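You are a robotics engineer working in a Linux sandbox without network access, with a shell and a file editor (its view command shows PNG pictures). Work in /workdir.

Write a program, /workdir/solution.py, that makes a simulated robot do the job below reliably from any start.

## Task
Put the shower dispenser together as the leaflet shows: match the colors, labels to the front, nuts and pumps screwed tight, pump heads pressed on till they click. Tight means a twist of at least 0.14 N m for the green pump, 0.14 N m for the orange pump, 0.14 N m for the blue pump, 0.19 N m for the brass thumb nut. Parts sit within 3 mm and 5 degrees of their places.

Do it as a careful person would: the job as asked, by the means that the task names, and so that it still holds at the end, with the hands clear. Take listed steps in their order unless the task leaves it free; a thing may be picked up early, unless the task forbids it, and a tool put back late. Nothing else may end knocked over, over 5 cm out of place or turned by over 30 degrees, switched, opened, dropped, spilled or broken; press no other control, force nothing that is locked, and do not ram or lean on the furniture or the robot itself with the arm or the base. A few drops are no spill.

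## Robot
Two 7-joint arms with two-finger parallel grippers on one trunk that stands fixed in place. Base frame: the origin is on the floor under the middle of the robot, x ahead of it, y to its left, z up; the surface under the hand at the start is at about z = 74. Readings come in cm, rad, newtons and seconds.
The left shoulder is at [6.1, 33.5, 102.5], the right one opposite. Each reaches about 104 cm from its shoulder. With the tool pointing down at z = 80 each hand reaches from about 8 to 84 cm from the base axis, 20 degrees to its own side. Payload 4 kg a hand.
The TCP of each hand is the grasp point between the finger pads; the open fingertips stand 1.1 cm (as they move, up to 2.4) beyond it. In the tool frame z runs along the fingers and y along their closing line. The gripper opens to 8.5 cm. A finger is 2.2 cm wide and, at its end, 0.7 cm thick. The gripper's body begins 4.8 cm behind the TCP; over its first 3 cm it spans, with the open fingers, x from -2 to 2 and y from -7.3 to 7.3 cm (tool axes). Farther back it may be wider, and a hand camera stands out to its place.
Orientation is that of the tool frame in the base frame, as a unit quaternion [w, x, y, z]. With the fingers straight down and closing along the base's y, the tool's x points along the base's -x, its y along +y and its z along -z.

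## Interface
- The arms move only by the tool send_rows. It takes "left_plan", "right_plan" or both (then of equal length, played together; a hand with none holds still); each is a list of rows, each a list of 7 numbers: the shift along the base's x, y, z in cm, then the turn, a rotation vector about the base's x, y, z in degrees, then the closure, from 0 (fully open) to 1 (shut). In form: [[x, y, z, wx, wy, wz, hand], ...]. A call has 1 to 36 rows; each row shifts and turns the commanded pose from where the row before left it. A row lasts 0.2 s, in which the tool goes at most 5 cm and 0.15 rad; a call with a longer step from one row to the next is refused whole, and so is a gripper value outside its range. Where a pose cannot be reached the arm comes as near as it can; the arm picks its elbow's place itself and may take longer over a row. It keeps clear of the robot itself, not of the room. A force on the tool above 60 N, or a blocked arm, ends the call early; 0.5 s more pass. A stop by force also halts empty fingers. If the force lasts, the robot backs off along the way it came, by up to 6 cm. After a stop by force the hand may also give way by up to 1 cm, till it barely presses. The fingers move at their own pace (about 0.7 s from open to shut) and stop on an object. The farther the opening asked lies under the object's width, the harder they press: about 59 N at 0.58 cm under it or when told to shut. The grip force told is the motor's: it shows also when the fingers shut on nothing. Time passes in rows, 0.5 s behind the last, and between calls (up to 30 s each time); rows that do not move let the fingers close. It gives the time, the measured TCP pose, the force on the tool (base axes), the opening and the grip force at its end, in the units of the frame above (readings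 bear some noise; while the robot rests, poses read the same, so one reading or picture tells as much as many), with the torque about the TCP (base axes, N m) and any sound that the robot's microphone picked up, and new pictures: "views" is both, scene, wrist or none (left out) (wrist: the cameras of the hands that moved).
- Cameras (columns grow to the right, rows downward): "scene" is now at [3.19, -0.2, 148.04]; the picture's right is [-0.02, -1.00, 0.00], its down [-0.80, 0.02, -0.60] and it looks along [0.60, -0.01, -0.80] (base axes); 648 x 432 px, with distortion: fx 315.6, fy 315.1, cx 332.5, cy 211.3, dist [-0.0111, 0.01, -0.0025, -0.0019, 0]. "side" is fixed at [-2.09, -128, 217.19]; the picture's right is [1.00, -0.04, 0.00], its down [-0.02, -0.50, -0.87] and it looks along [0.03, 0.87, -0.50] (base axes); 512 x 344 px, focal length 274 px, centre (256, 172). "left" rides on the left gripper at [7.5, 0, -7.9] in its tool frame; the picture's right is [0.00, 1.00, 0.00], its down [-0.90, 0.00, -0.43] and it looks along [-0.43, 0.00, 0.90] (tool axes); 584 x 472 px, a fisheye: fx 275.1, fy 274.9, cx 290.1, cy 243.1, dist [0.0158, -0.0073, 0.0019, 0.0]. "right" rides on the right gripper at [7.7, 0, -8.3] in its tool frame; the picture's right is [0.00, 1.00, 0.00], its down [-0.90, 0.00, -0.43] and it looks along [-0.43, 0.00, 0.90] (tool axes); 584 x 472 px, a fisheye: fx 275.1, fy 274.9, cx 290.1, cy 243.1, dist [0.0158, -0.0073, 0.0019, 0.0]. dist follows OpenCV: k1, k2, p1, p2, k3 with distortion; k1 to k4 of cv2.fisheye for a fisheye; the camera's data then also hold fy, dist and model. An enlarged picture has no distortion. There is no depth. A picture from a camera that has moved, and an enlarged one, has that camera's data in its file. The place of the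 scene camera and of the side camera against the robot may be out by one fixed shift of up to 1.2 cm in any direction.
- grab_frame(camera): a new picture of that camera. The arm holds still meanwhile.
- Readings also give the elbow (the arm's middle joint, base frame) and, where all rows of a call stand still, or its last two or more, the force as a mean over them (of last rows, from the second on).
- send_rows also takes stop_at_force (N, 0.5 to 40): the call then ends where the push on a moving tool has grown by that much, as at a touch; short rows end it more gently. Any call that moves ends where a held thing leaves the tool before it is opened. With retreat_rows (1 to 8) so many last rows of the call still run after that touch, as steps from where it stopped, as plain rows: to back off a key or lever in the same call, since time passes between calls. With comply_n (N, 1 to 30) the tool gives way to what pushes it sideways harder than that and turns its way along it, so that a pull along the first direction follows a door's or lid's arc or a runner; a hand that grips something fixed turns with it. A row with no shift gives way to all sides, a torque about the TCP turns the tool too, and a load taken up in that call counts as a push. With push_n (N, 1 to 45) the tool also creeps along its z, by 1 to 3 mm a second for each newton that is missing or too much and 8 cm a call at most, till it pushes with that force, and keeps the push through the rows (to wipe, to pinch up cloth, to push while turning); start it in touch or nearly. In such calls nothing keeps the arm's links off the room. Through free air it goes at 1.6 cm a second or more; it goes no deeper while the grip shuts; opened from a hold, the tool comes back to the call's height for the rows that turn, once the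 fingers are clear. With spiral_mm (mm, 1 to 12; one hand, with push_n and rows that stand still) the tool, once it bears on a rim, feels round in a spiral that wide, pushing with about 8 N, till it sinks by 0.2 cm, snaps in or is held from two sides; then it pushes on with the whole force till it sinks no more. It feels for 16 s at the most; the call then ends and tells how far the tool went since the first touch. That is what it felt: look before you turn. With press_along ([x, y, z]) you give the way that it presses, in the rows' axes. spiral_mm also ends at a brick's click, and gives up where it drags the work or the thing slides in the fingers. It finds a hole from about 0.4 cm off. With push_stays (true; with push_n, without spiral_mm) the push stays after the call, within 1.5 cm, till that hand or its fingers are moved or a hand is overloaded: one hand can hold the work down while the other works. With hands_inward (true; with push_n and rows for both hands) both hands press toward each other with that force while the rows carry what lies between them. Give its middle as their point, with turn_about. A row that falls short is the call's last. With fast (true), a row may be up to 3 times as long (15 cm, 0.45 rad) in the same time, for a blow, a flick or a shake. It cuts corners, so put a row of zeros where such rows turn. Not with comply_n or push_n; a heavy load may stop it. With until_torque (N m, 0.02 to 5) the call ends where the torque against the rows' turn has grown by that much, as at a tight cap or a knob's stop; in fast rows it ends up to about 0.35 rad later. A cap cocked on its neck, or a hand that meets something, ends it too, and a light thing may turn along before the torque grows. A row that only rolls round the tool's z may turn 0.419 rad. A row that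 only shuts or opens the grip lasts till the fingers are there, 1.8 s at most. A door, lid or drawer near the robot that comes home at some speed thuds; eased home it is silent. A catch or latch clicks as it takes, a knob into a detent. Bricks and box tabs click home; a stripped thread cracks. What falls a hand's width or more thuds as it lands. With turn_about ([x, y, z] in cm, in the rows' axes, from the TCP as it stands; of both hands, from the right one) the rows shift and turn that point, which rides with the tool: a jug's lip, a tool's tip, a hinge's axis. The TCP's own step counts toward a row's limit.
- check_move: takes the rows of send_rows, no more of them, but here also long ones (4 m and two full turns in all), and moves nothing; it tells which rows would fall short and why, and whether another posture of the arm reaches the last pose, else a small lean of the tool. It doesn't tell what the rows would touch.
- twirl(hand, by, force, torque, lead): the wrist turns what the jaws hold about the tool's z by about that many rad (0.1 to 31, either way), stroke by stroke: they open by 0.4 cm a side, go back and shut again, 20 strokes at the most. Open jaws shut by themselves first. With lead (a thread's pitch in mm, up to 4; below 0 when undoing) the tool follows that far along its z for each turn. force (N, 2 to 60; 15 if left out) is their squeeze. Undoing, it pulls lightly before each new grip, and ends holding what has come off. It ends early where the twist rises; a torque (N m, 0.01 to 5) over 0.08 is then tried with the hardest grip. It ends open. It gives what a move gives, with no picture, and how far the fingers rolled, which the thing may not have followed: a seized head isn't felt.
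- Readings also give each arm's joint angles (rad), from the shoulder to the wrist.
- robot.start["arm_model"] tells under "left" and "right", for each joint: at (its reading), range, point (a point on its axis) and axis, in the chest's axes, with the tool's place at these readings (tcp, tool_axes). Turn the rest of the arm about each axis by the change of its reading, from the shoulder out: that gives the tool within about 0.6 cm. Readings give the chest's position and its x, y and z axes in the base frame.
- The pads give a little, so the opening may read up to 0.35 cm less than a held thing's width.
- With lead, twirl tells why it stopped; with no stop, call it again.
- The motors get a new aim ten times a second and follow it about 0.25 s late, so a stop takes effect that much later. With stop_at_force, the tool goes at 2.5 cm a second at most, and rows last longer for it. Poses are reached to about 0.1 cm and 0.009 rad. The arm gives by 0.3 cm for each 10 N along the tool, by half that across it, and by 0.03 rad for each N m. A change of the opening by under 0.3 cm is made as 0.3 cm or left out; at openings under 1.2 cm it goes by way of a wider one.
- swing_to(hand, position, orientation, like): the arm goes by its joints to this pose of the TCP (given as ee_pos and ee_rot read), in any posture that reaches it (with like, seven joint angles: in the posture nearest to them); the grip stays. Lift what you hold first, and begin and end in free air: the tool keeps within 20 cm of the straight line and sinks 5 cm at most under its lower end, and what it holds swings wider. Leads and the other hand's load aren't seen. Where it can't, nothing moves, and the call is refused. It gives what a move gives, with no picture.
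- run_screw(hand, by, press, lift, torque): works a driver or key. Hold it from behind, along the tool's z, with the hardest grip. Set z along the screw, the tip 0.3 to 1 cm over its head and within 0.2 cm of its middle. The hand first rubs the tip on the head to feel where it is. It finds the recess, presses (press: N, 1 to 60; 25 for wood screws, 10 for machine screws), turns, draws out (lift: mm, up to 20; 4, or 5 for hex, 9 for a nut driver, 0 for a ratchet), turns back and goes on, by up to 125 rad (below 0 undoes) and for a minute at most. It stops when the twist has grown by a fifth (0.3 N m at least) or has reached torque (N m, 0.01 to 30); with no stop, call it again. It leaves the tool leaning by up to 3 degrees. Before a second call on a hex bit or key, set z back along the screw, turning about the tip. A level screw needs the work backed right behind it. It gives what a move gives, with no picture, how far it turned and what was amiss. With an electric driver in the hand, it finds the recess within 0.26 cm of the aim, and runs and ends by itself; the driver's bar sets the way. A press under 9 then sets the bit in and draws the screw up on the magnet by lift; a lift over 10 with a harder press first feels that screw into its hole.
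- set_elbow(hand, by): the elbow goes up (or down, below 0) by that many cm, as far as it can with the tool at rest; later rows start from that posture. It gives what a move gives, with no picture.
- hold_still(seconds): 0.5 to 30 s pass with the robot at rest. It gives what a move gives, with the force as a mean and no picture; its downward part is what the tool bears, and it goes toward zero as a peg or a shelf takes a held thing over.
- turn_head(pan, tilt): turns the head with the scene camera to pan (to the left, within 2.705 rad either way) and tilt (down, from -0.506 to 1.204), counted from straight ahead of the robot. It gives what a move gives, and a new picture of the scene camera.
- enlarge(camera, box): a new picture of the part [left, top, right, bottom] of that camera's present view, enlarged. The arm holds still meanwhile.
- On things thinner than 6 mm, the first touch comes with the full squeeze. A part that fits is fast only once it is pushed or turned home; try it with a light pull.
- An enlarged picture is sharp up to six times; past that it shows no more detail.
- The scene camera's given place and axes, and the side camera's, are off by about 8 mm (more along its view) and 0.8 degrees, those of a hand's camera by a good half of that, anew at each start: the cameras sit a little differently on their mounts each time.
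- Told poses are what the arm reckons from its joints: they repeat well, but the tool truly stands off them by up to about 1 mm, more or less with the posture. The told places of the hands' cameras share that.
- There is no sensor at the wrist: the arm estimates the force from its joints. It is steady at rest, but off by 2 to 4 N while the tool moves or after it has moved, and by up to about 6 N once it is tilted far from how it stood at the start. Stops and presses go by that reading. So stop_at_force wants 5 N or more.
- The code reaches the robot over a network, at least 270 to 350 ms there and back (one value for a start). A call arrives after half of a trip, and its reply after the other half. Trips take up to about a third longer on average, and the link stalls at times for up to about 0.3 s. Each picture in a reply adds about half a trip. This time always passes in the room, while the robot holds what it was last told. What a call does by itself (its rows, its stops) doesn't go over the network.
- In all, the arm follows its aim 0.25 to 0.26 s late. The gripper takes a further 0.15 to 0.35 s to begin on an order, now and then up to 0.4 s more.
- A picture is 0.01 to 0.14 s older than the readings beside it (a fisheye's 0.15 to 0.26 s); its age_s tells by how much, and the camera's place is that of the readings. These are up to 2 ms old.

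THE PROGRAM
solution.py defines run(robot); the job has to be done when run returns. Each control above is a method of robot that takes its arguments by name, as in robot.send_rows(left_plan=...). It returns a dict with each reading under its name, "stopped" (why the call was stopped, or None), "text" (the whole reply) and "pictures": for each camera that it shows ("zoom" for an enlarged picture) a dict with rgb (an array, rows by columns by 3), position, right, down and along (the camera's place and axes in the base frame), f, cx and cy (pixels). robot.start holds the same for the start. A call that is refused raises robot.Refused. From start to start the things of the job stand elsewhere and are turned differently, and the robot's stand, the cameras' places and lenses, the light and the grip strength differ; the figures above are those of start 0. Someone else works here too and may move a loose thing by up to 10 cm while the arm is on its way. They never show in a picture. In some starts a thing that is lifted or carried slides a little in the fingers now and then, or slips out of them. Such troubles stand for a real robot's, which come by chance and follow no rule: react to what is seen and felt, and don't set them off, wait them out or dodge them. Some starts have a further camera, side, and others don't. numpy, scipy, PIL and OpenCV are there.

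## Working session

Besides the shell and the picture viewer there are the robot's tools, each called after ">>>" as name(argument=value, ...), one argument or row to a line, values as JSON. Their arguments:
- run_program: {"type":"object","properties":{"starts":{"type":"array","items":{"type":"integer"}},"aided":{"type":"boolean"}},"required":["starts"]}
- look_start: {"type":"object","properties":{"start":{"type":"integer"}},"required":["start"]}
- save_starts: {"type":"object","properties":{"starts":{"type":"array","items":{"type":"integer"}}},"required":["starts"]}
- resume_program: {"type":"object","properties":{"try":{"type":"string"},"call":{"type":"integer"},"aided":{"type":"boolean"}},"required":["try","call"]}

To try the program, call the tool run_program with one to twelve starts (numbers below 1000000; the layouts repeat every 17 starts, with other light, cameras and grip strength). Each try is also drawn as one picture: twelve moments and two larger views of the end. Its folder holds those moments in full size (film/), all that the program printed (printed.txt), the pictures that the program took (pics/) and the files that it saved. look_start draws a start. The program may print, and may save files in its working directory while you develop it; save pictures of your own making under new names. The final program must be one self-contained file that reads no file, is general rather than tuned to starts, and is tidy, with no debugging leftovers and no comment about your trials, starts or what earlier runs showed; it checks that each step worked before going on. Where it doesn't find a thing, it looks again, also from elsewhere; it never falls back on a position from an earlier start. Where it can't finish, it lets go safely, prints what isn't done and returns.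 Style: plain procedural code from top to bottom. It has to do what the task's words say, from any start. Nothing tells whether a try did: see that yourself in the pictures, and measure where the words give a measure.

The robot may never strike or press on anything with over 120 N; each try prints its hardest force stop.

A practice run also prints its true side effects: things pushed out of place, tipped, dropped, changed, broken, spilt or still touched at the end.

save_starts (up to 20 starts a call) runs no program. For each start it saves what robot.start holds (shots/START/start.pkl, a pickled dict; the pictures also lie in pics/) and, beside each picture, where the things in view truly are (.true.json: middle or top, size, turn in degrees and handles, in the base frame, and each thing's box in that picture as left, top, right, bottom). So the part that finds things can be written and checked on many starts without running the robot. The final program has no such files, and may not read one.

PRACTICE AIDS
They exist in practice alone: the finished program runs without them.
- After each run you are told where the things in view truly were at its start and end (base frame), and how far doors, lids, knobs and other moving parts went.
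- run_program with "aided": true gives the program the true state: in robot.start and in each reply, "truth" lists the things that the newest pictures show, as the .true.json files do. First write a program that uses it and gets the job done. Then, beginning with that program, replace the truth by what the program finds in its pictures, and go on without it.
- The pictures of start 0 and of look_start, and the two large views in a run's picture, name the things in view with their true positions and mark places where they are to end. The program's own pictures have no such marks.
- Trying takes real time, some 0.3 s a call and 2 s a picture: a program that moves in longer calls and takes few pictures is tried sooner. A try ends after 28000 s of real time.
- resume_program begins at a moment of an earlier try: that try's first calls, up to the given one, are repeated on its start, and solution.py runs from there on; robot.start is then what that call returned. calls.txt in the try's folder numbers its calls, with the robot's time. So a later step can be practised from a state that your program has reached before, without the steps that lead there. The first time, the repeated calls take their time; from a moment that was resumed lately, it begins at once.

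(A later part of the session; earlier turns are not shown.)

```bash
cd /workdir; python3 - <<'E'
import pickle, json, numpy as np, glob
for i in range(17):
    th={}
    for f in glob.glob(f'shots/{i}/pics/*.true.json'):
        for t in json.load(open(f))['things']:
            th[(t['name'],tuple(t['centre']))]=t
    s=f'{i}: '
    for k in sorted(th):
        t=th[k]
        n=''.join(w[:2] for w in t['name'].split())
        s+=f"{n}({t['centre'][0]:.0f},{t['centre'][1]:.0f},{t['yaw']:.0f}) "
    print(s, set(t['foot_top_z'][0] for t in th.values()))
    if i in (0,1,2): print({t['name']:t['size'] for t in th.values()})
E
```

```text
0: blbowabo(68,30,103) blpu(68,-32,-92) brthnu(42,-20,-107) brthnu(49,-13,-20) diho(58,4,93) grpu(68,-38,-92) grshbo(48,-1,38) loba(45,27,113) orcobo(58,28,136) orpu(68,-27,-92) pudrst(68,-32,-92) puhe(43,-12,-62) puhe(47,-30,-86) puhe(47,-36,-86) shdile(80,1,-92)  {74.0, 76.2}
{'dispenser holder': [25.6, 7.2, 13.2], 'green shampoo bottle': [4.8, 4.8, 13.2], 'orange conditioner bottle': [4.8, 4.8, 13.2], 'blue body wash bottle': [4.8, 4.8, 13.2], 'lock bar': [25.6, 4.4, 0.9], 'green pump': [3.2, 3.2, 11.9], 'pump head': [2.4, 5.0, 1.8], 'orange pump': [3.2, 3.2, 11.9], 'blue pump': [3.2, 3.2, 11.9], 'brass thumb nut': [2.6, 2.5, 1.5], 'shower dispenser leaflet': [42.0, 19.3, 26.5], 'pump drying stand': [17.0, 7.0, 10.0]}
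1: blbowabo(65,33,20) blpu(64,-31,-82) brthnu(44,-26,42) brthnu(46,-34,-84) diho(54,-2,-164) grpu(65,-36,-82) grshbo(64,15,-117) loba(43,23,75) orcobo(56,12,-57) orpu(64,-26,-82) pudrst(64,-31,-82) puhe(42,-15,-55) puhe(54,-26,49) puhe(55,-33,-26)  {74.0, 76.2}
{'dispenser holder': [25.6, 7.2, 13.2], 'green shampoo bottle': [4.8, 4.8, 13.2], 'orange conditioner bottle': [4.8, 4.8, 13.2], 'blue body wash bottle': [4.8, 4.8, 13.2], 'lock bar': [25.6, 4.4, 0.9], 'green pump': [3.2, 3.2, 11.9], 'pump head': [2.4, 5.0, 1.8], 'orange pump': [3.2, 3.2, 11.9], 'blue pump': [3.2, 3.2, 11.9], 'brass thumb nut': [2.6, 2.5, 1.5], 'pump drying stand': [17.0, 7.0, 10.0]}
2: blbowabo(67,30,180) blpu(68,-33,-74) brthnu(43,-15,-99) brthnu(47,-20,-119) diho(54,-5,163) grpu(70,-38,-74) grshbo(55,16,-89) loba(44,24,-104) orcobo(62,12,80) orpu(67,-28,-74) pudrst(68,-33,-74) puhe(43,-31,-39) puhe(47,-25,-85) puhe(54,-18,-81) shdile(80,5,-90)  {74.0, 76.2}
{'dispenser holder': [25.6, 7.2, 13.2], 'green shampoo bottle': [4.8, 4.8, 13.2], 'orange conditioner bottle': [4.8, 4.8, 13.2], 'blue body wash bottle': [4.8, 4.8, 13.2], 'lock bar': [25.6, 4.4, 0.9], 'green pump': [3.2, 3.2, 11.9], 'pump head': [2.4, 5.0, 1.8], 'orange pump': [3.2, 3.2, 11.9], 'blue pump': [3.2, 3.2, 11.9], 'brass thumb nut': [2.6, 2.5, 1.5], 'pump drying stand': [17.0, 7.0, 10.0], 'shower dispenser leaflet': [42.0, 19.3, 26.5]}
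3: blbowabo(75,30,135) blpu(65,-34,-89) brthnu(43,-28,-81) brthnu(48,-32,86) diho(56,-5,-90) grpu(65,-39,-89) grshbo(64,15,55) loba(45,-3,-94) orcobo(65,-1,-66) orpu(65,-29,-89) pudrst(65,-34,-89) puhe(46,-22,-83) puhe(48,-39,95) puhe(66,-14,-86) shdile(81,-5,-88)  {74.0, 76.2}
4: blbowabo(69,32,66) blpu(67,-32,-68) brthnu(41,-20,-69) brthnu(46,-36,24) diho(51,-5,-129) grpu(69,-36,-68) grshbo(58,28,-147) loba(47,27,-81) orcobo(56,20,-168) orpu(65,-27,-68) pudrst(67,-32,-68) puhe(51,-29,-86) puhe(55,-20,-95) puhe(56,-35,-74)  {74.0, 76.2}
5: blbowabo(55,37,27) blpu(74,-31,-84) brthnu(41,-22,-70) brthnu(46,-23,4) diho(54,-4,-134) grpu(74,-36,-84) grshbo(63,28,129) loba(43,24,104) orcobo(57,15,144) orpu(73,-26,-84) pudrst(74,-31,-84) puhe(46,-38,-47) puhe(55,-30,32) puhe(57,-21,179) shdile(79,2,-90)  {74.0, 76.2}
6: blbowabo(70,36,-72) blpu(68,-31,-64) brthnu(41,-35,-113) brthnu(45,-22,-108) diho(52,-3,-41) grpu(70,-36,-64) grshbo(60,32,31) loba(43,29,-112) orcobo(57,18,-105) orpu(65,-27,-64) pudrst(68,-31,-64) puhe(49,-30,-18) puhe(53,-19,-95) puhe(55,-36,-65) shdile(79,3,-86)  {74.0, 76.2}
7: blbowabo(66,33,-170) blpu(64,-28,-83) brthnu(42,-26,-70) brthnu(48,-37,-55) diho(57,1,-82) grpu(65,-34,-83) grshbo(74,33,120) loba(51,30,-126) orcobo(42,2,81) orpu(64,-23,-83) pudrst(64,-28,-83) puhe(48,-26,-114) puhe(54,-39,166) puhe(54,-18,-51) shdile(77,4,-91)  {74.0, 76.2}
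8: blbowabo(80,33,84) blpu(64,-32,-84) brthnu(39,-29,-81) brthnu(45,-22,160) diho(61,-2,-85) grpu(65,-38,-84) grshbo(64,29,63) loba(49,24,-91) orcobo(46,-5,-70) orpu(64,-27,-84) pudrst(64,-32,-84) puhe(44,-38,-54) puhe(49,-13,-56) puhe(52,-24,-121) shdile(79,5,-88)  {74.0, 76.2}
9: blbowabo(64,7,180) blpu(72,-36,-97) brthnu(40,-36,-120) brthnu(44,-28,-77) diho(51,-6,-19) grpu(71,-41,-97) grshbo(58,26,48) loba(44,24,-80) orcobo(55,9,-72) orpu(73,-31,-97) pudrst(72,-36,-97) puhe(52,-20,105) puhe(57,-40,-52) puhe(61,-25,-117) shdile(80,-3,-88)  {74.0, 76.2}
10: blbowabo(70,29,-128) blpu(64,-22,-91) brthnu(40,-10,-78) brthnu(41,-33,-111) diho(61,5,-71) grpu(64,-28,-91) grshbo(39,26,106) loba(47,29,-93) orcobo(42,4,-79) orpu(64,-17,-91) pudrst(64,-22,-91) puhe(51,-35,-139) puhe(53,-12,-104) puhe(53,-24,35) shdile(81,-4,-88)  {74.0, 76.2}
11: blbowabo(56,35,-29) blpu(63,-25,-90) brthnu(40,-27,5) brthnu(41,-22,150) diho(52,-4,-157) grpu(63,-30,-90) grshbo(55,22,133) loba(43,29,-105) orcobo(68,39,124) orpu(63,-20,-90) pudrst(63,-25,-90) puhe(47,-32,-118) puhe(48,-26,-94) puhe(49,-15,-89) shdile(78,12,-91)  {74.0, 76.2}
12: blbowabo(62,32,-115) blpu(63,-24,-96) brthnu(46,-28,7) brthnu(54,-16,82) diho(51,-2,146) grpu(62,-29,-96) grshbo(69,26,-3) loba(45,24,-110) orcobo(78,24,-144) orpu(64,-19,-96) pudrst(63,-24,-96) puhe(42,-20,-75) puhe(42,-32,-99) puhe(52,-27,-107) shdile(81,-8,-90)  {74.0, 76.2}
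13: blbowabo(74,25,97) blpu(66,-44,-89) brthnu(44,-30,-58) brthnu(49,-41,-116) diho(55,-8,-93) grpu(66,-49,-89) grshbo(66,-13,58) loba(46,-7,-89) orcobo(55,17,-44) orpu(66,-39,-89) pudrst(66,-44,-89) puhe(53,-27,-99) puhe(56,-35,94) puhe(57,-45,125)  {74.0, 76.2}
14: blbowabo(74,33,101) blpu(63,-30,-96) brthnu(45,-32,-116) brthnu(45,-22,71) diho(58,0,-118) grpu(63,-35,-96) grshbo(46,37,-160) loba(51,22,-165) orcobo(56,33,-134) orpu(64,-25,-96) pudrst(63,-30,-96) puhe(42,-16,-93) puhe(48,-38,-95) puhe(51,-27,-116)  {74.0, 76.2}
15: blbowabo(72,37,121) blpu(70,-27,-73) brthnu(40,-7,-123) brthnu(44,-30,-51) diho(58,4,118) grpu(72,-32,-73) grshbo(43,13,68) loba(48,32,-94) orcobo(60,28,44) orpu(69,-22,-73) pudrst(70,-27,-73) puhe(50,-23,-72) puhe(51,-18,-72) puhe(52,-29,-93)  {74.0, 76.2}
16: blbowabo(50,39,-116) blpu(73,-30,-71) brthnu(39,-24,-112) brthnu(45,-17,-128) diho(58,-0,-100) grpu(75,-35,-71) grshbo(44,11,173) loba(40,29,88) orcobo(47,-1,38) orpu(72,-25,-71) pudrst(73,-30,-71) puhe(52,-31,-92) puhe(60,-21,-70) puhe(62,-28,-85) shdile(79,5,-89)  {74.0, 76.2}
```

```bash
cd /workdir; cat > lib0.py <<'E'
import numpy as np, cv2, time
from scipy.spatial.transform import Rotation as Rot
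DOWN = Rot.from_quat([0,1,0,0])
S={}
def upd(r):
    S['r']=r
    return r
def pose(h):
    r=S['r']; q=r[h+'_ee_rot']
    return np.array(r[h+'_ee_pos']), Rot.from_quat([q[1],q[2],q[3],q[0]])
def rows_to(p0,R0,p1,R1,g,step=4.5,rs=0.14):
    d=np.array(p1)-p0; w=(R1*R0.inv()).as_rotvec()
    n=int(max(1,np.ceil(np.linalg.norm(d)/step),np.ceil(np.linalg.norm(w)/rs)))
    return [[*(d/n),*np.degrees(w/n),g]]*n
def go(robot,h,p,R,g=0,**k):
    p0,R0=pose(h)
    rows=[[float(v) for v in r] for r in rows_to(p0,R0,p,R,g)]
    for i in range(0,len(rows),36):
        r=upd(robot.send_rows(**{h+'_plan':rows[i:i+36]},**k))
    return r
def yawR(deg,tilt=0): return Rot.from_euler('z',deg,degrees=True)*Rot.from_euler('y',-tilt,degrees=True)*DOWN
E
cat lib0.py > solution.py; cat >> solution.py <<'E'
def run(robot):
    upd(robot.start)
    r=go(robot,'left',[45,35,108],DOWN)
    print(r['text']); print(r.keys())
    r=robot.enlarge(camera='scene',box=[250,70,400,185])
    print(r['text']); print({k:{a:(b if a!='rgb' else b.shape) for a,b in v.items()} for k,v in r['pictures'].items()})
    robot.enlarge(camera='scene',box=[250,80,330,135])
    robot.enlarge(camera='scene',box=[320,80,400,135])
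    robot.enlarge(camera='scene',box=[250,130,330,185])
    robot.enlarge(camera='scene',box=[320,130,400,185])
    r=go(robot,'right',[60,0,108],yawR(0,20),views='wrist')
    print(r['text'])
    r=robot.enlarge(camera='right',box=[150,100,440,330])
    print({k:{a:(b if a!='rgb' else b.shape) for a,b in v.items()} for k,v in r['pictures'].items()})
E
```

```text
(no output)
```

>>> run_program(
  starts=[0],
)

```text
start 0: the program ran to its end; ended at 9 s after 8 calls; force stops 0; side effects: none; picture: runs/002_start0/film.png
truly, at the start (base frame, cm): dispenser holder middle [58.2, 4.0, 80.6], turned 93.0 degrees; green shampoo bottle middle [48.0, -1.1, 80.6], turned 38.0 degrees; orange conditioner bottle middle [57.6, 27.9, 80.6], turned 136.0 degrees; blue body wash bottle middle [68.0, 29.8, 80.6], turned 103.0 degrees; lock bar middle [44.9, 27.4, 74.4], turned 113.0 degrees; green pump middle [67.9, -37.6, 82.1], turned -92.0 degrees; pump head middle [42.9, -12.4, 74.9], turned -62.0 degrees; orange pump middle [68.2, -27.2, 82.1], turned -92.0 degrees; pump head middle [47.3, -30.3, 74.9], turned -86.0 degrees; blue pump middle [68.0, -32.4, 82.1], turned -92.0 degrees; pump head middle [47.4, -36.0, 74.9], turned -86.0 degrees; brass thumb nut middle [49.0, -13.2, 74.7], turned -20.0 degrees; brass thumb nut middle [41.6, -20.5, 74.7], turned -107.0 degrees; shower dispenser leaflet middle [80.2, 1.2, 87.3], turned -92.0 degrees; pump drying stand middle [68.0, -32.4, 79.0], turned -92.0 degrees
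truly, at the end (base frame, cm): dispenser holder middle [58.2, 4.0, 80.6], turned 93.0 degrees; green shampoo bottle middle [48.0, -1.1, 80.6], turned 38.0 degrees; orange conditioner bottle middle [57.6, 27.9, 80.6], turned 136.0 degrees; blue body wash bottle middle [68.0, 29.8, 80.6], turned 103.0 degrees; lock bar middle [44.9, 27.4, 74.4], turned 113.0 degrees; green pump middle [67.9, -37.6, 82.1], turned -92.0 degrees; pump head middle [42.9, -12.4, 74.9], turned -62.0 degrees; orange pump middle [68.2, -27.2, 82.1], turned -92.0 degrees; pump head middle [47.3, -30.3, 74.9], turned -86.0 degrees; blue pump middle [68.0, -32.4, 82.1], turned -92.0 degrees; pump head middle [47.4, -36.0, 74.9], turned -86.0 degrees; brass thumb nut middle [49.0, -13.2, 74.7], turned -20.0 degrees; brass thumb nut middle [41.6, -20.5, 74.7], turned -107.0 degrees; shower dispenser leaflet middle [80.2, 1.2, 87.3], turned -92.0 degrees
.9, -0.4]
left_torque: [-0.12, 0.04, -0.13]
left_finger_gap: 8.51
left_grasp_force: 0.0
left_joint angles: [-0.496, 0.237, -0.572, 1.52, 0.129, 1.421, 3.06]
left_elbow: [14.1, 38.11, 143.51]
right_ee_pos: [40.66, -21.43, 110.48]
right_ee_rot: [0.001, 0.0, 1.0, 0.0]
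right_ft_force: [-0.3, 0.8, 0.8]
right_torque: [-0.13, -0.01, -0.02]
right_finger_gap: 8.51
right_grasp_force: 0.0
right_joint angles: [-0.614, 0.346, -1.299, 1.51, 0.333, 1.536, 2.463]
right_elbow: [16.6, -41.7, 142.3]
left joints allow a turn about the tool's z of: [0.0, -6.283]
chest position: [0.01, 0.02, 102.46]
chest axes: [[1.0, 0.0, 0.0], [0.0, 1.0, 0.0], [0.0, 0.0, 1.0]]
head pan, tilt: [-0.023, 0.922]
dict_keys(['stopped', 'text', 'time', 'left_ee_pos', 'left_ee_rot', 'left_ft_force', 'left_torque', 'left_finger_gap', 'left_grasp_force', 'left_joint angles', 'left_elbow', 'right_ee_pos', 'right_ee_rot', 'right_ft_force', 'right_torque', 'right_finger_gap', 'right_grasp_force', 'right_joint angles', 'right_elbow', "left joints allow a turn about the tool's z of", 'chest position', 'chest axes', 'head pan, tilt', 'pictures'])
3.79 times; it has an f, cx and cy of its own
{'zoom': {'position': array([  3.19,  -0.2 , 148.04]), 'right': array([-0.0232, -0.9997,  0.    ]), 'down': array([-0.7964,  0.0185, -0.6045]), 'along': array([ 0.6043, -0.014 , -0.7966]), 'f': 1195.3, 'cx': 351.8, 'cy': 535.5, 'age_s': 0.024, 'rgb': (436, 648, 3)}}
time: 7.7
left_ee_pos: [45.01, 34.87, 107.93]
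left_ee_rot: [0.001, 0.001, 1.0, 0.001]
left_ft_force: [-0.1, 0.8, -1.2]
left_torque: [-0.07, 0.02, -0.1]
left_finger_gap: 8.51
left_grasp_force: 0.0
left_joint angles: [-0.496, 0.236, -0.571, 1.522, 0.129, 1.421, 3.06]
left_elbow: [14.1, 38.11, 143.51]
right_ee_pos: [59.96, -0.05, 107.96]
right_ee_rot: [0.17, 0.001, 0.985, -0.003]
right_ft_force: [0.1, 0.9, -0.1]
right_torque: [-0.43, -0.02, -0.1]
right_finger_gap: 8.51
right_grasp_force: 0.1
right_joint angles: [0.271, 0.73, -0.916, 0.976, 0.848, 1.47, 2.147]
right_elbow: [32.88, -26.4, 134.21]
right joints allow a turn about the tool's z of: [5.585, -1.047]
chest position: [0.01, 0.02, 102.46]
chest axes: [[1.0, 0.0, 0.0], [0.0, 1.0, 0.0], [0.0, 0.0, 1.0]]
head pan, tilt: [-0.023, 0.922]
{'zoom': {'position': array([4.9910e+01, 1.0000e-01, 1.1316e+02]), 'right': array([ 5.0e-04,  1.0e+00, -2.4e-03]), 'down': array([0.7025, 0.0014, 0.7117]), 'along': array([ 0.7117, -0.002 , -0.7025]), 'f': 453.0, 'cx': 279.7, 'cy': 354.9, 'age_s': 0.154, 'rgb': (584, 584, 3)}}
```

```bash
cd /workdir; ls -R runs/002_start0; cat runs/002_start0/calls.txt; cat runs/002_start0/pics/*zoom.json | head -3
```

```text
runs/002_start0:
calls.txt
film
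film.png
pics
printed.txt
solution.py

runs/002_start0/film:
00_0s.png
01_0s.png
02_0s.png
03_5s.png
04_5s.png
05_5s.png
06_5s.png
07_5s.png
08_5s.png
09_9s.png
10_9s.png
11_9s.png

runs/002_start0/pics:
000_left.json
000_left.png
000_right.json
000_right.png
000_scene.json
000_scene.png
000_side.json
000_side.png
002_zoom.json
002_zoom.png
003_zoom.json
003_zoom.png
004_zoom.json
004_zoom.png
005_zoom.json
005_zoom.png
006_zoom.json
006_zoom.png
008_right.json
008_right.png
009_zoom.json
009_zoom.png
1 2.8 s send_rows
2 3.1 s enlarge
3 3.7 s enlarge
4 4.2 s enlarge
5 4.7 s enlarge
6 5.2 s enlarge
7 7.7 s send_rows
8 8.2 s enlarge
{"position": [3.19, -0.2, 148.04], "right": [-0.0232, -0.9997, 0.0], "down": [-0.7964, 0.0185, -0.6045], "along": [0.6043, -0.014, -0.7966], "f": 1195.3, "cx": 351.8, "cy": 535.5, "age_s": 0.024}{"position": [3.19, -0.2, 148.04], "right": [-0.0232, -0.9997, 0.0], "down": [-0.7964, 0.0185, -0.6045], "along": [0.6043, -0.014, -0.7966], "f": 2498.2, "cx": 659.3, "cy": 1039.5, "age_s": 0.045}{"position": [3.19, -0.2, 148.04], "right": [-0.0232, -0.9997, 0.0], "down": [-0.7964, 0.0185, -0.6045], "along": [0.6043, -0.014, -0.7966], "f": 2498.2, "cx": 105.4, "cy": 1040.1, "age_s": 0.031}{"position": [3.19, -0.2, 148.04], "right": [-0.0232, -0.9997, 0.0], "down": [-0.7964, 0.0185, -0.6045], "along": [0.6043, -0.014, -0.7966], "f": 2498.2, "cx": 659.9, "cy": 643.8, "age_s": 0.042}{"position": [3.19, -0.2, 148.04], "right": [-0.0232, -0.9997, 0.0], "down": [-0.7964, 0.0185, -0.6045], "along": [0.6043, -0.014, -0.7966], "f": 2498.2, "cx": 105.8, "cy": 644.5, "age_s": 0.039}{"position": [49.91, 0.1, 113.16], "right": [0.0005, 1.0, -0.0024], "down": [0.7025, 0.0014, 0.7117], "along": [0.7117, -0.002, -0.7025], "f": 453.0, "cx": 279.7, "cy": 354.9, "age_s":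 0.154}
```

View /workdir/runs/002_start0/film.png

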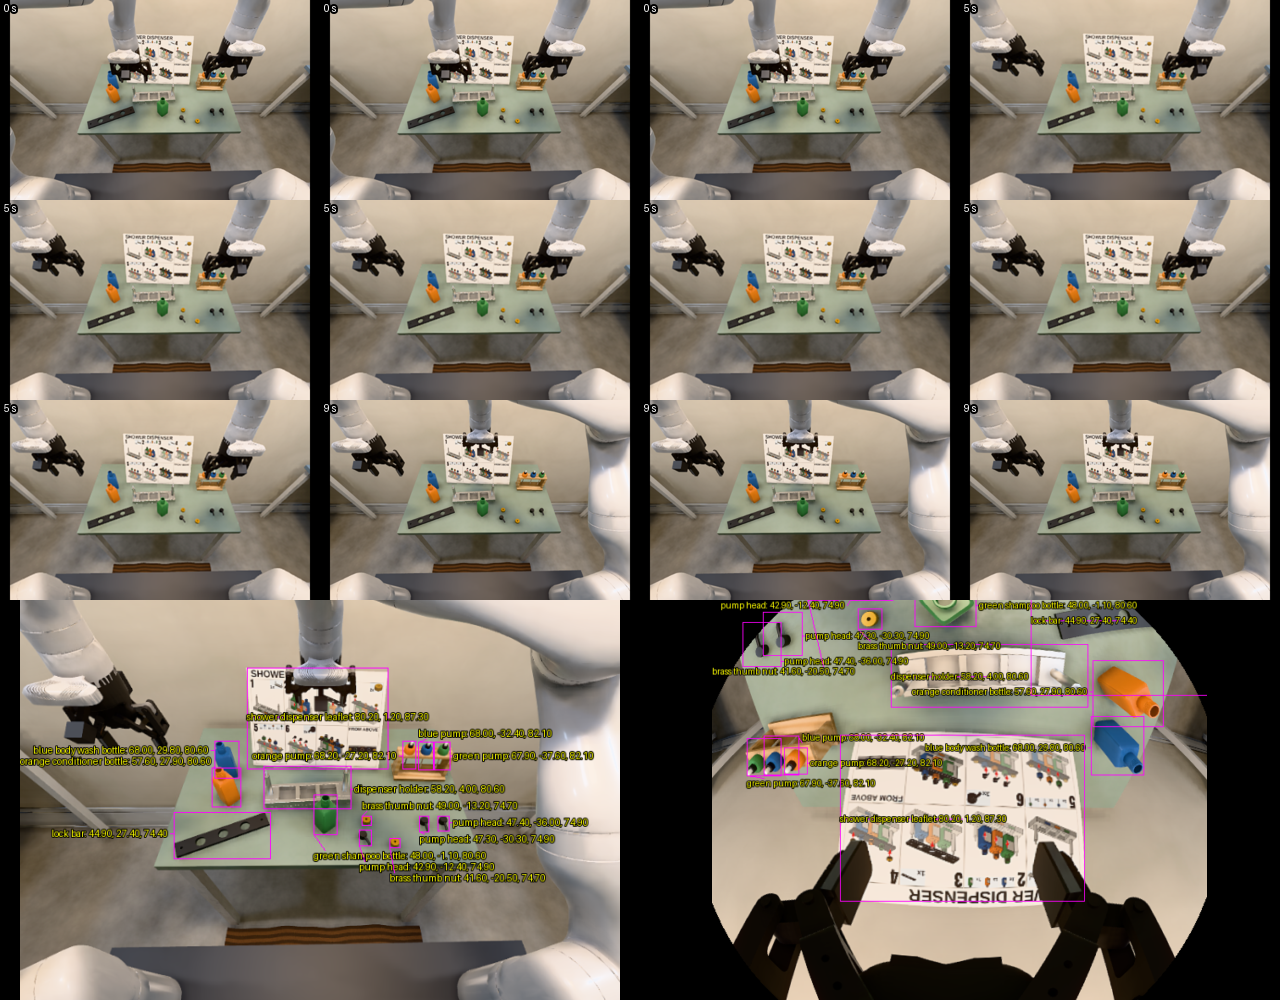

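```bash
cd /workdir; python3 - <<'E'
import cv2, numpy as np
ims=[cv2.imread(f'runs/002_start0/pics/00{i}_zoom.png') for i in (3,4,5,6)]
print([i.shape for i in ims])
h=min(i.shape[0] for i in ims)
ims=[i[:h] for i in ims]
cv2.imwrite('pics/leaf.png',np.vstack([np.hstack(ims[:2]),np.hstack(ims[2:])]))
E
```

```text
[(436, 648, 3), (436, 648, 3), (436, 648, 3), (436, 648, 3)]
```

View /workdir/pics/leaf.png

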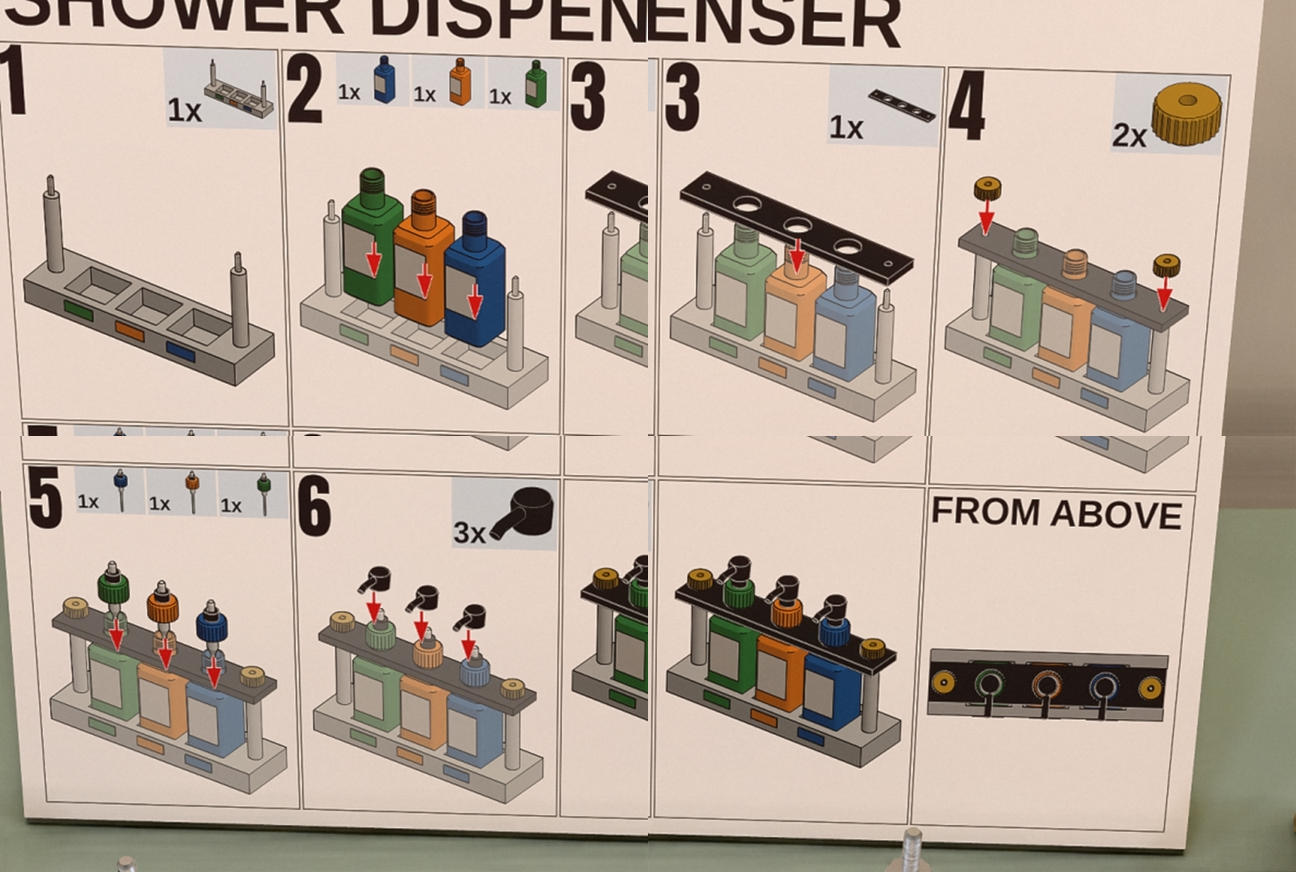

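```bash
cd /workdir; cat lib0.py > solution.py; cat >> solution.py <<'E'
import pickle
LOG=[]
def shot(robot,h,name,box=None):
    r=robot.enlarge(camera=h,box=box) if box else robot.grab_frame(camera=h)
    p=r['pictures']['zoom' if box else h]
    LOG.append(dict(name=name,hand=h,pic=p,state={k:v for k,v in S['r'].items() if k not in('pictures','text')}))
    return r
def run(robot):
    upd(robot.start)
    t=time.time()
    r=go(robot,'left',[45,35,108],DOWN)
    W=[130,30,450,350]; Z=[210,150,370,310]; 
    for name,p,yaw in [('a',[52,-20,100],0),('b',[52,-20,100],60),('c',[52,-20,100],120),('d',[52,-20,100],180),('e',[52,-20,100],240),
                       ('h0',[58,4,97],0),('h1',[58,4,97],90),('h2',[56,4,97],180),('h3',[58,4,97],270),
                       ('p0',[68,-32,95],180),('p1',[68,-32,95],90),('p2',[70,-32,95],0),
                       ('n0',[47,-33,82],0),('n1',[45,-16,82],0),('n2',[45,-16,82],90)]:
        p0,R0=pose('right')
        cur=S.get('yaw',0)
        while abs(yaw-cur)>100:
            cur+=np.sign(yaw-cur)*90
            go(robot,'right',p0,yawR(cur))
        S['yaw']=yaw
        if p[2]<p0[2]: go(robot,'right',[p[0],p[1],p0[2]],yawR(yaw))
        r=go(robot,'right',p,yawR(yaw))
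        r=go(robot,'right',p,yawR(yaw))
        print(name,r['right_ee_pos'],r['right_ee_rot'],r['right_joint angles'],r['stopped'],time.time()-t)
        rr=shot(robot,'right',name+'f')
        if name=='a': print(rr.keys(), rr['text'])
        shot(robot,'right',name+'w',W)
        if name[0] in 'hpn': shot(robot,'right',name+'z',Z)
    go(robot,'right',[45,-30,100],yawR(0))
    for g in (0,0.4,0.7,1):
        r=upd(robot.send_rows(right_plan=[[0,0,0,0,0,0,g]]))
        print(g,r['right_finger_gap'],r['right_grasp_force'],r['time'])
        shot(robot,'right','g%g'%g,[150,180,430,460])
    for name,p,yaw in [('b0',[60,28,98],0),('b1',[60,28,98],90),('b2',[60,28,98],180),('l0',[45,27,92],180),('l1',[45,27,92],110)]:
        r=go(robot,'left',p,yawR(yaw))
        r=go(robot,'left',p,yawR(yaw))
        print(name,r['left_ee_pos'],r['left_ee_rot'],r['left_joint angles'],r['stopped'],time.time()-t)
        shot(robot,'left',name+'f')
        shot(robot,'left',name+'w',W)
    pickle.dump(LOG,open('log.pkl','wb'))
E
```

```text
(no output)
```

>>> run_program(
  starts=[0],
)

```text
start 0: the program ran to its end; ended at 125 s after 109 calls; force stops 0; side effects: none; picture: runs/003_start0/film.png
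truly, at the start (base frame, cm): dispenser holder middle [58.2, 4.0, 80.6], turned 93.0 degrees; green shampoo bottle middle [48.0, -1.1, 80.6], turned 38.0 degrees; orange conditioner bottle middle [57.6, 27.9, 80.6], turned 136.0 degrees; blue body wash bottle middle [68.0, 29.8, 80.6], turned 103.0 degrees; lock bar middle [44.9, 27.4, 74.4], turned 113.0 degrees; green pump middle [67.9, -37.6, 82.1], turned -92.0 degrees; pump head middle [42.9, -12.4, 74.9], turned -62.0 degrees; orange pump middle [68.2, -27.2, 82.1], turned -92.0 degrees; pump head middle [47.3, -30.3, 74.9], turned -86.0 degrees; blue pump middle [68.0, -32.4, 82.1], turned -92.0 degrees; pump head middle [47.4, -36.0, 74.9], turned -86.0 degrees; brass thumb nut middle [49.0, -13.2, 74.7], turned -20.0 degrees; brass thumb nut middle [41.6, -20.5, 74.7], turned -107.0 degrees; shower dispenser leaflet middle [80.2, 1.2, 87.3], turned -92.0 degrees; pump drying stand middle [68.0, -32.4, 79.0], turned -92.0 degrees
truly, at the end (base frame, cm): dispenser holder middle [58.2, 4.0, 80.6], turned 93.0 degrees; green shampoo bottle middle [48.0, -1.1, 80.6], turned 38.0 degrees; orange conditioner bottle middle [57.6, 27.9, 80.6], turned 136.0 degrees; blue body wash bottle middle [68.0, 29.8, 80.6], turned 103.0 degrees; lock bar middle [44.9, 27.4, 74.4], turned 113.0 degrees; green pump middle [67.9, -37.6, 82.1], turned -92.0 degrees; pump head middle [42.9, -12.4, 74.9], turned -62.0 degrees; orange pump middle [68.2, -27.2, 82.1], turned -92.0 degrees; pump head middle [47.3, -30.3, 74.9], turned -86.0 degrees; blue pump middle [68.0, -32.4, 82.1], turned -92.0 degrees; pump head middle [47.4, -36.0, 74.9], turned -86.0 degrees; brass thumb nut middle [49.0, -13.2, 74.7], turned -20.0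 degrees; brass thumb nut middle [41.6, -20.5, 74.7], turned -107.0 degrees; pump drying stand middle [68.0, -32.4, 79.0], turned -92.0 degrees; shower dispenser leaflet middle [80.2, 1.2, 87.3], turned -92.0 degrees
n
b [52.01, -20.04, 100.02] [0.0, -0.498, 0.867, 0.0] [-0.386, 1.054, -1.728, 1.417, 1.073, 1.782, 3.058] None 38.3039186000824
c [51.69, -19.86, 99.83] [-0.001, -0.56, 0.829, -0.003] [-0.3, 1.26, -2.025, 1.431, 1.297, 2.049, 3.061] None 52.52410912513733
d [51.53, -19.84, 99.81] [0.003, -0.564, 0.826, -0.005] [-0.304, 1.258, -2.028, 1.447, 1.297, 2.044, 3.06] None 64.59550786018372
e [51.35, -19.79, 99.77] [0.002, -0.567, 0.824, -0.006] [-0.305, 1.258, -2.028, 1.454, 1.293, 2.044, 3.063] None 75.82498288154602
h0 [57.93, 4.05, 97.11] [0.001, -0.003, 1.0, 0.001] [0.312, 1.133, -1.382, 0.712, 1.145, 1.78, 2.119] None 98.1949942111969
h1 [58.02, 3.83, 96.9] [-0.001, -0.479, 0.878, 0.0] [0.337, 1.311, -1.946, 0.714, 1.679, 2.012, 3.063] None 118.06047296524048
h2 [58.0, 3.64, 96.78] [-0.001, -0.482, 0.876, 0.0] [0.33, 1.314, -1.948, 0.726, 1.676, 2.012, 3.067] None 133.07129979133606
h3 [57.99, 4.01, 97.01] [-0.001, 0.707, 0.708, -0.001] [0.314, 1.129, -1.361, 0.707, 1.126, 1.775, 0.552] None 155.3480613231659
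p0 [68.01, -31.88, 94.93] [-0.002, 1.0, 0.001, -0.003] [-0.346, 1.086, -1.25, 0.869, 0.997, 1.662, -0.468] None 178.14952945709229
p1 [68.0, -32.04, 95.01] [-0.003, -0.707, 0.707, 0.0] [-0.311, 1.009, -1.019, 0.873, 0.806, 1.58, -1.97] None 196.64508724212646
p2 [70.02, -31.97, 94.95] [0.001, 0.0, 1.0, -0.001] [0.108, 0.892, 0.269, 0.787, -0.208, 1.48, -3.06] None 218.58455991744995
n0 [47.08, -33.03, 82.0] [-0.001, -0.001, 1.0, 0.0] [0.291, 0.581, 0.417, 1.953, -0.36, 0.682, -2.793] None 241.09314155578613
n1 [44.95, -15.85, 81.98] [-0.001, 0.001, 1.0, 0.0] [0.97, 0.712, 0.846, 1.915, -0.71, 0.848, -2.887] None 262.10510325431824
n2 [44.94, -15.99, 81.99] [-0.004, 0.708, -0.707, 0.0] [0.702, 0.599, 0.422, 1.915, -0.374, 0.698, -1.623] None 284.32670974731445
0 8.51 0.1 92.8
0.4 5.11 0.0 95.0
0.7 2.52 0.0 97.1
1 0.0 43.6 99.1
b0 [59.99, 27.95, 97.89] [0.0, 0.001, 1.0, 0.0] [-0.182, 0.661, -0.522, 1.22, 0.321, 1.339, 2.822] None 346.96727657318115
b1 [59.94, 27.99, 97.96] [0.002, -0.706, 0.708, -0.003] [-0.002, 0.607, -0.166, 1.237, 0.096, 1.299, 1.412] None 370.6084461212158
b2 [60.05, 28.05, 98.02] [-0.002, 1.0, -0.001, 0.001] [0.215, 0.606, 0.227, 1.236, -0.129, 1.312, 0.007] None 391.84051179885864
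l0 [45.05, 27.05, 91.96] [-0.002, 1.0, 0.0, 0.001] [0.309, 0.353, 0.208, 1.876, -0.086, 0.922, -0.061] None 411.67814660072327
l1 [44.98, 27.04, 92.07] [0.001, 0.819, -0.574, -0.001] [0.086, 0.354, -0.08, 1.866, 0.033, 0.925, 1.042] None 432.6778757572174
```

```bash
cd /workdir; ls runs runs/003*; cat runs/003*/printed.txt
```

```text
runs:
002_start0
003_start0

runs/003_start0:
calls.txt
film
film.png
log.pkl
pics
printed.txt
solution.py
a [52.01, -20.0, 99.98] [0.001, 0.0, 1.0, 0.0] [-0.321, 0.663, -1.077, 1.421, 0.585, 1.398, 2.381] None 23.945035696029663
dict_keys(['stopped', 'text', 'taken', 'pictures']) taken
b [52.01, -20.04, 100.02] [0.0, -0.498, 0.867, 0.0] [-0.386, 1.054, -1.728, 1.417, 1.073, 1.782, 3.058] None 38.3039186000824
c [51.69, -19.86, 99.83] [-0.001, -0.56, 0.829, -0.003] [-0.3, 1.26, -2.025, 1.431, 1.297, 2.049, 3.061] None 52.52410912513733
d [51.53, -19.84, 99.81] [0.003, -0.564, 0.826, -0.005] [-0.304, 1.258, -2.028, 1.447, 1.297, 2.044, 3.06] None 64.59550786018372
e [51.35, -19.79, 99.77] [0.002, -0.567, 0.824, -0.006] [-0.305, 1.258, -2.028, 1.454, 1.293, 2.044, 3.063] None 75.82498288154602
h0 [57.93, 4.05, 97.11] [0.001, -0.003, 1.0, 0.001] [0.312, 1.133, -1.382, 0.712, 1.145, 1.78, 2.119] None 98.1949942111969
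h1 [58.02, 3.83, 96.9] [-0.001, -0.479, 0.878, 0.0] [0.337, 1.311, -1.946, 0.714, 1.679, 2.012, 3.063] None 118.06047296524048
h2 [58.0, 3.64, 96.78] [-0.001, -0.482, 0.876, 0.0] [0.33, 1.314, -1.948, 0.726, 1.676, 2.012, 3.067] None 133.07129979133606
h3 [57.99, 4.01, 97.01] [-0.001, 0.707, 0.708, -0.001] [0.314, 1.129, -1.361, 0.707, 1.126, 1.775, 0.552] None 155.3480613231659
p0 [68.01, -31.88, 94.93] [-0.002, 1.0, 0.001, -0.003] [-0.346, 1.086, -1.25, 0.869, 0.997, 1.662, -0.468] None 178.14952945709229
p1 [68.0, -32.04, 95.01] [-0.003, -0.707, 0.707, 0.0] [-0.311, 1.009, -1.019, 0.873, 0.806, 1.58, -1.97] None 196.64508724212646
p2 [70.02, -31.97, 94.95] [0.001, 0.0, 1.0, -0.001] [0.108, 0.892, 0.269, 0.787, -0.208, 1.48, -3.06] None 218.58455991744995
n0 [47.08, -33.03, 82.0] [-0.001, -0.001, 1.0, 0.0] [0.291, 0.581, 0.417, 1.953, -0.36, 0.682, -2.793] None 241.09314155578613
n1 [44.95, -15.85, 81.98] [-0.001, 0.001, 1.0, 0.0] [0.97, 0.712, 0.846, 1.915, -0.71, 0.848, -2.887] None 262.10510325431824
n2 [44.94, -15.99, 81.99] [-0.004, 0.708, -0.707, 0.0] [0.702, 0.599, 0.422, 1.915, -0.374, 0.698, -1.623] None 284.32670974731445
0 8.51 0.1 92.8
0.4 5.11 0.0 95.0
0.7 2.52 0.0 97.1
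1 0.0 43.6 99.1
b0 [59.99, 27.95, 97.89] [0.0, 0.001, 1.0, 0.0] [-0.182, 0.661, -0.522, 1.22, 0.321, 1.339, 2.822] None 346.96727657318115
b1 [59.94, 27.99, 97.96] [0.002, -0.706, 0.708, -0.003] [-0.002, 0.607, -0.166, 1.237, 0.096, 1.299, 1.412] None 370.6084461212158
b2 [60.05, 28.05, 98.02] [-0.002, 1.0, -0.001, 0.001] [0.215, 0.606, 0.227, 1.236, -0.129, 1.312, 0.007] None 391.84051179885864
l0 [45.05, 27.05, 91.96] [-0.002, 1.0, 0.0, 0.001] [0.309, 0.353, 0.208, 1.876, -0.086, 0.922, -0.061] None 411.67814660072327
l1 [44.98, 27.04, 92.07] [0.001, 0.819, -0.574, -0.001] [0.086, 0.354, -0.08, 1.866, 0.033, 0.925, 1.042] None 432.6778757572174
```

```bash
cd /workdir; cp runs/003_start0/log.pkl log003.pkl; cat > mont.py <<'E'
import cv2, numpy as np
def mont(ims,cols,path,size=None,labels=None):
    out=[]
    for k,i in enumerate(ims):
        i=np.ascontiguousarray(i)
        if i.ndim==2: i=np.dstack([i]*3)
        if size: i=cv2.resize(i,(size,int(size*i.shape[0]/i.shape[1])),interpolation=cv2.INTER_AREA if size<i.shape[1] else cv2.INTER_CUBIC)
        if labels: i=i.copy(); cv2.putText(i,str(labels[k]),(4,16),0,0.55,(255,0,255),2)
        out.append(i)
    H=max(i.shape[0] for i in out); W=max(i.shape[1] for i in out)
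    out=[np.pad(i,((0,H-i.shape[0]),(0,W-i.shape[1]),(0,0))) for i in out]
    while len(out)%cols: out.append(np.zeros_like(out[0]))
    m=np.vstack([np.hstack(out[r:r+cols]) for r in range(0,len(out),cols)])
    cv2.imwrite(path,m[...,::-1])
E
python3 - <<'E'
import pickle
from mont import mont
L={l['name']:l for l in pickle.load(open('log003.pkl','rb'))}
for nm,ns in dict(A=['h0f','h0w','h3w','h0z','h3z','h1w'],B=['p0w','p0z','p1w','p1z','p2w','p2z'],C=['n0f','n0w','n0z','n1w','n1z','n2w'],D=['b0w','b1w','b2w','l0f','l0w','l1w'],E=['g0','g0.4','g0.7','g1','af','aw']).items():
    mont([L[n]['pic']['rgb'] for n in ns],3,f'pics/{nm}.png',labels=ns)
for n in ['h0w','h0z','g0']: print({k:(v if k!='rgb' else v.shape) for k,v in L[n]['pic'].items()})
E
```

```text
{'position': array([ 50.28,   4.06, 105.35]), 'right': array([-6.1e-03,  1.0e+00,  6.0e-04]), 'down': array([0.9021, 0.0053, 0.4316]), 'along': array([ 0.4315,  0.0031, -0.9021]), 'f': 340.9, 'cx': 292.1, 'cy': 407.4, 'age_s': 0.184, 'rgb': (584, 584, 3)}
{'position': array([ 50.28,   4.06, 105.35]), 'right': array([-6.1e-03,  1.0e+00,  6.0e-04]), 'down': array([0.9021, 0.0053, 0.4316]), 'along': array([ 0.4316,  0.0032, -0.9021]), 'f': 939.7, 'cx': 292.0, 'cy': 342.0, 'age_s': 0.171, 'rgb': (584, 584, 3)}
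{'position': array([ 37.42, -29.94, 108.29]), 'right': array([0.0051, 1.    , 0.0046]), 'down': array([ 0.9053, -0.0066,  0.4247]), 'along': array([ 0.4247,  0.002 , -0.9053]), 'f': 401.6, 'cx': 292.1, 'cy': 116.7, 'age_s': 0.169, 'rgb': (584, 584, 3)}
```

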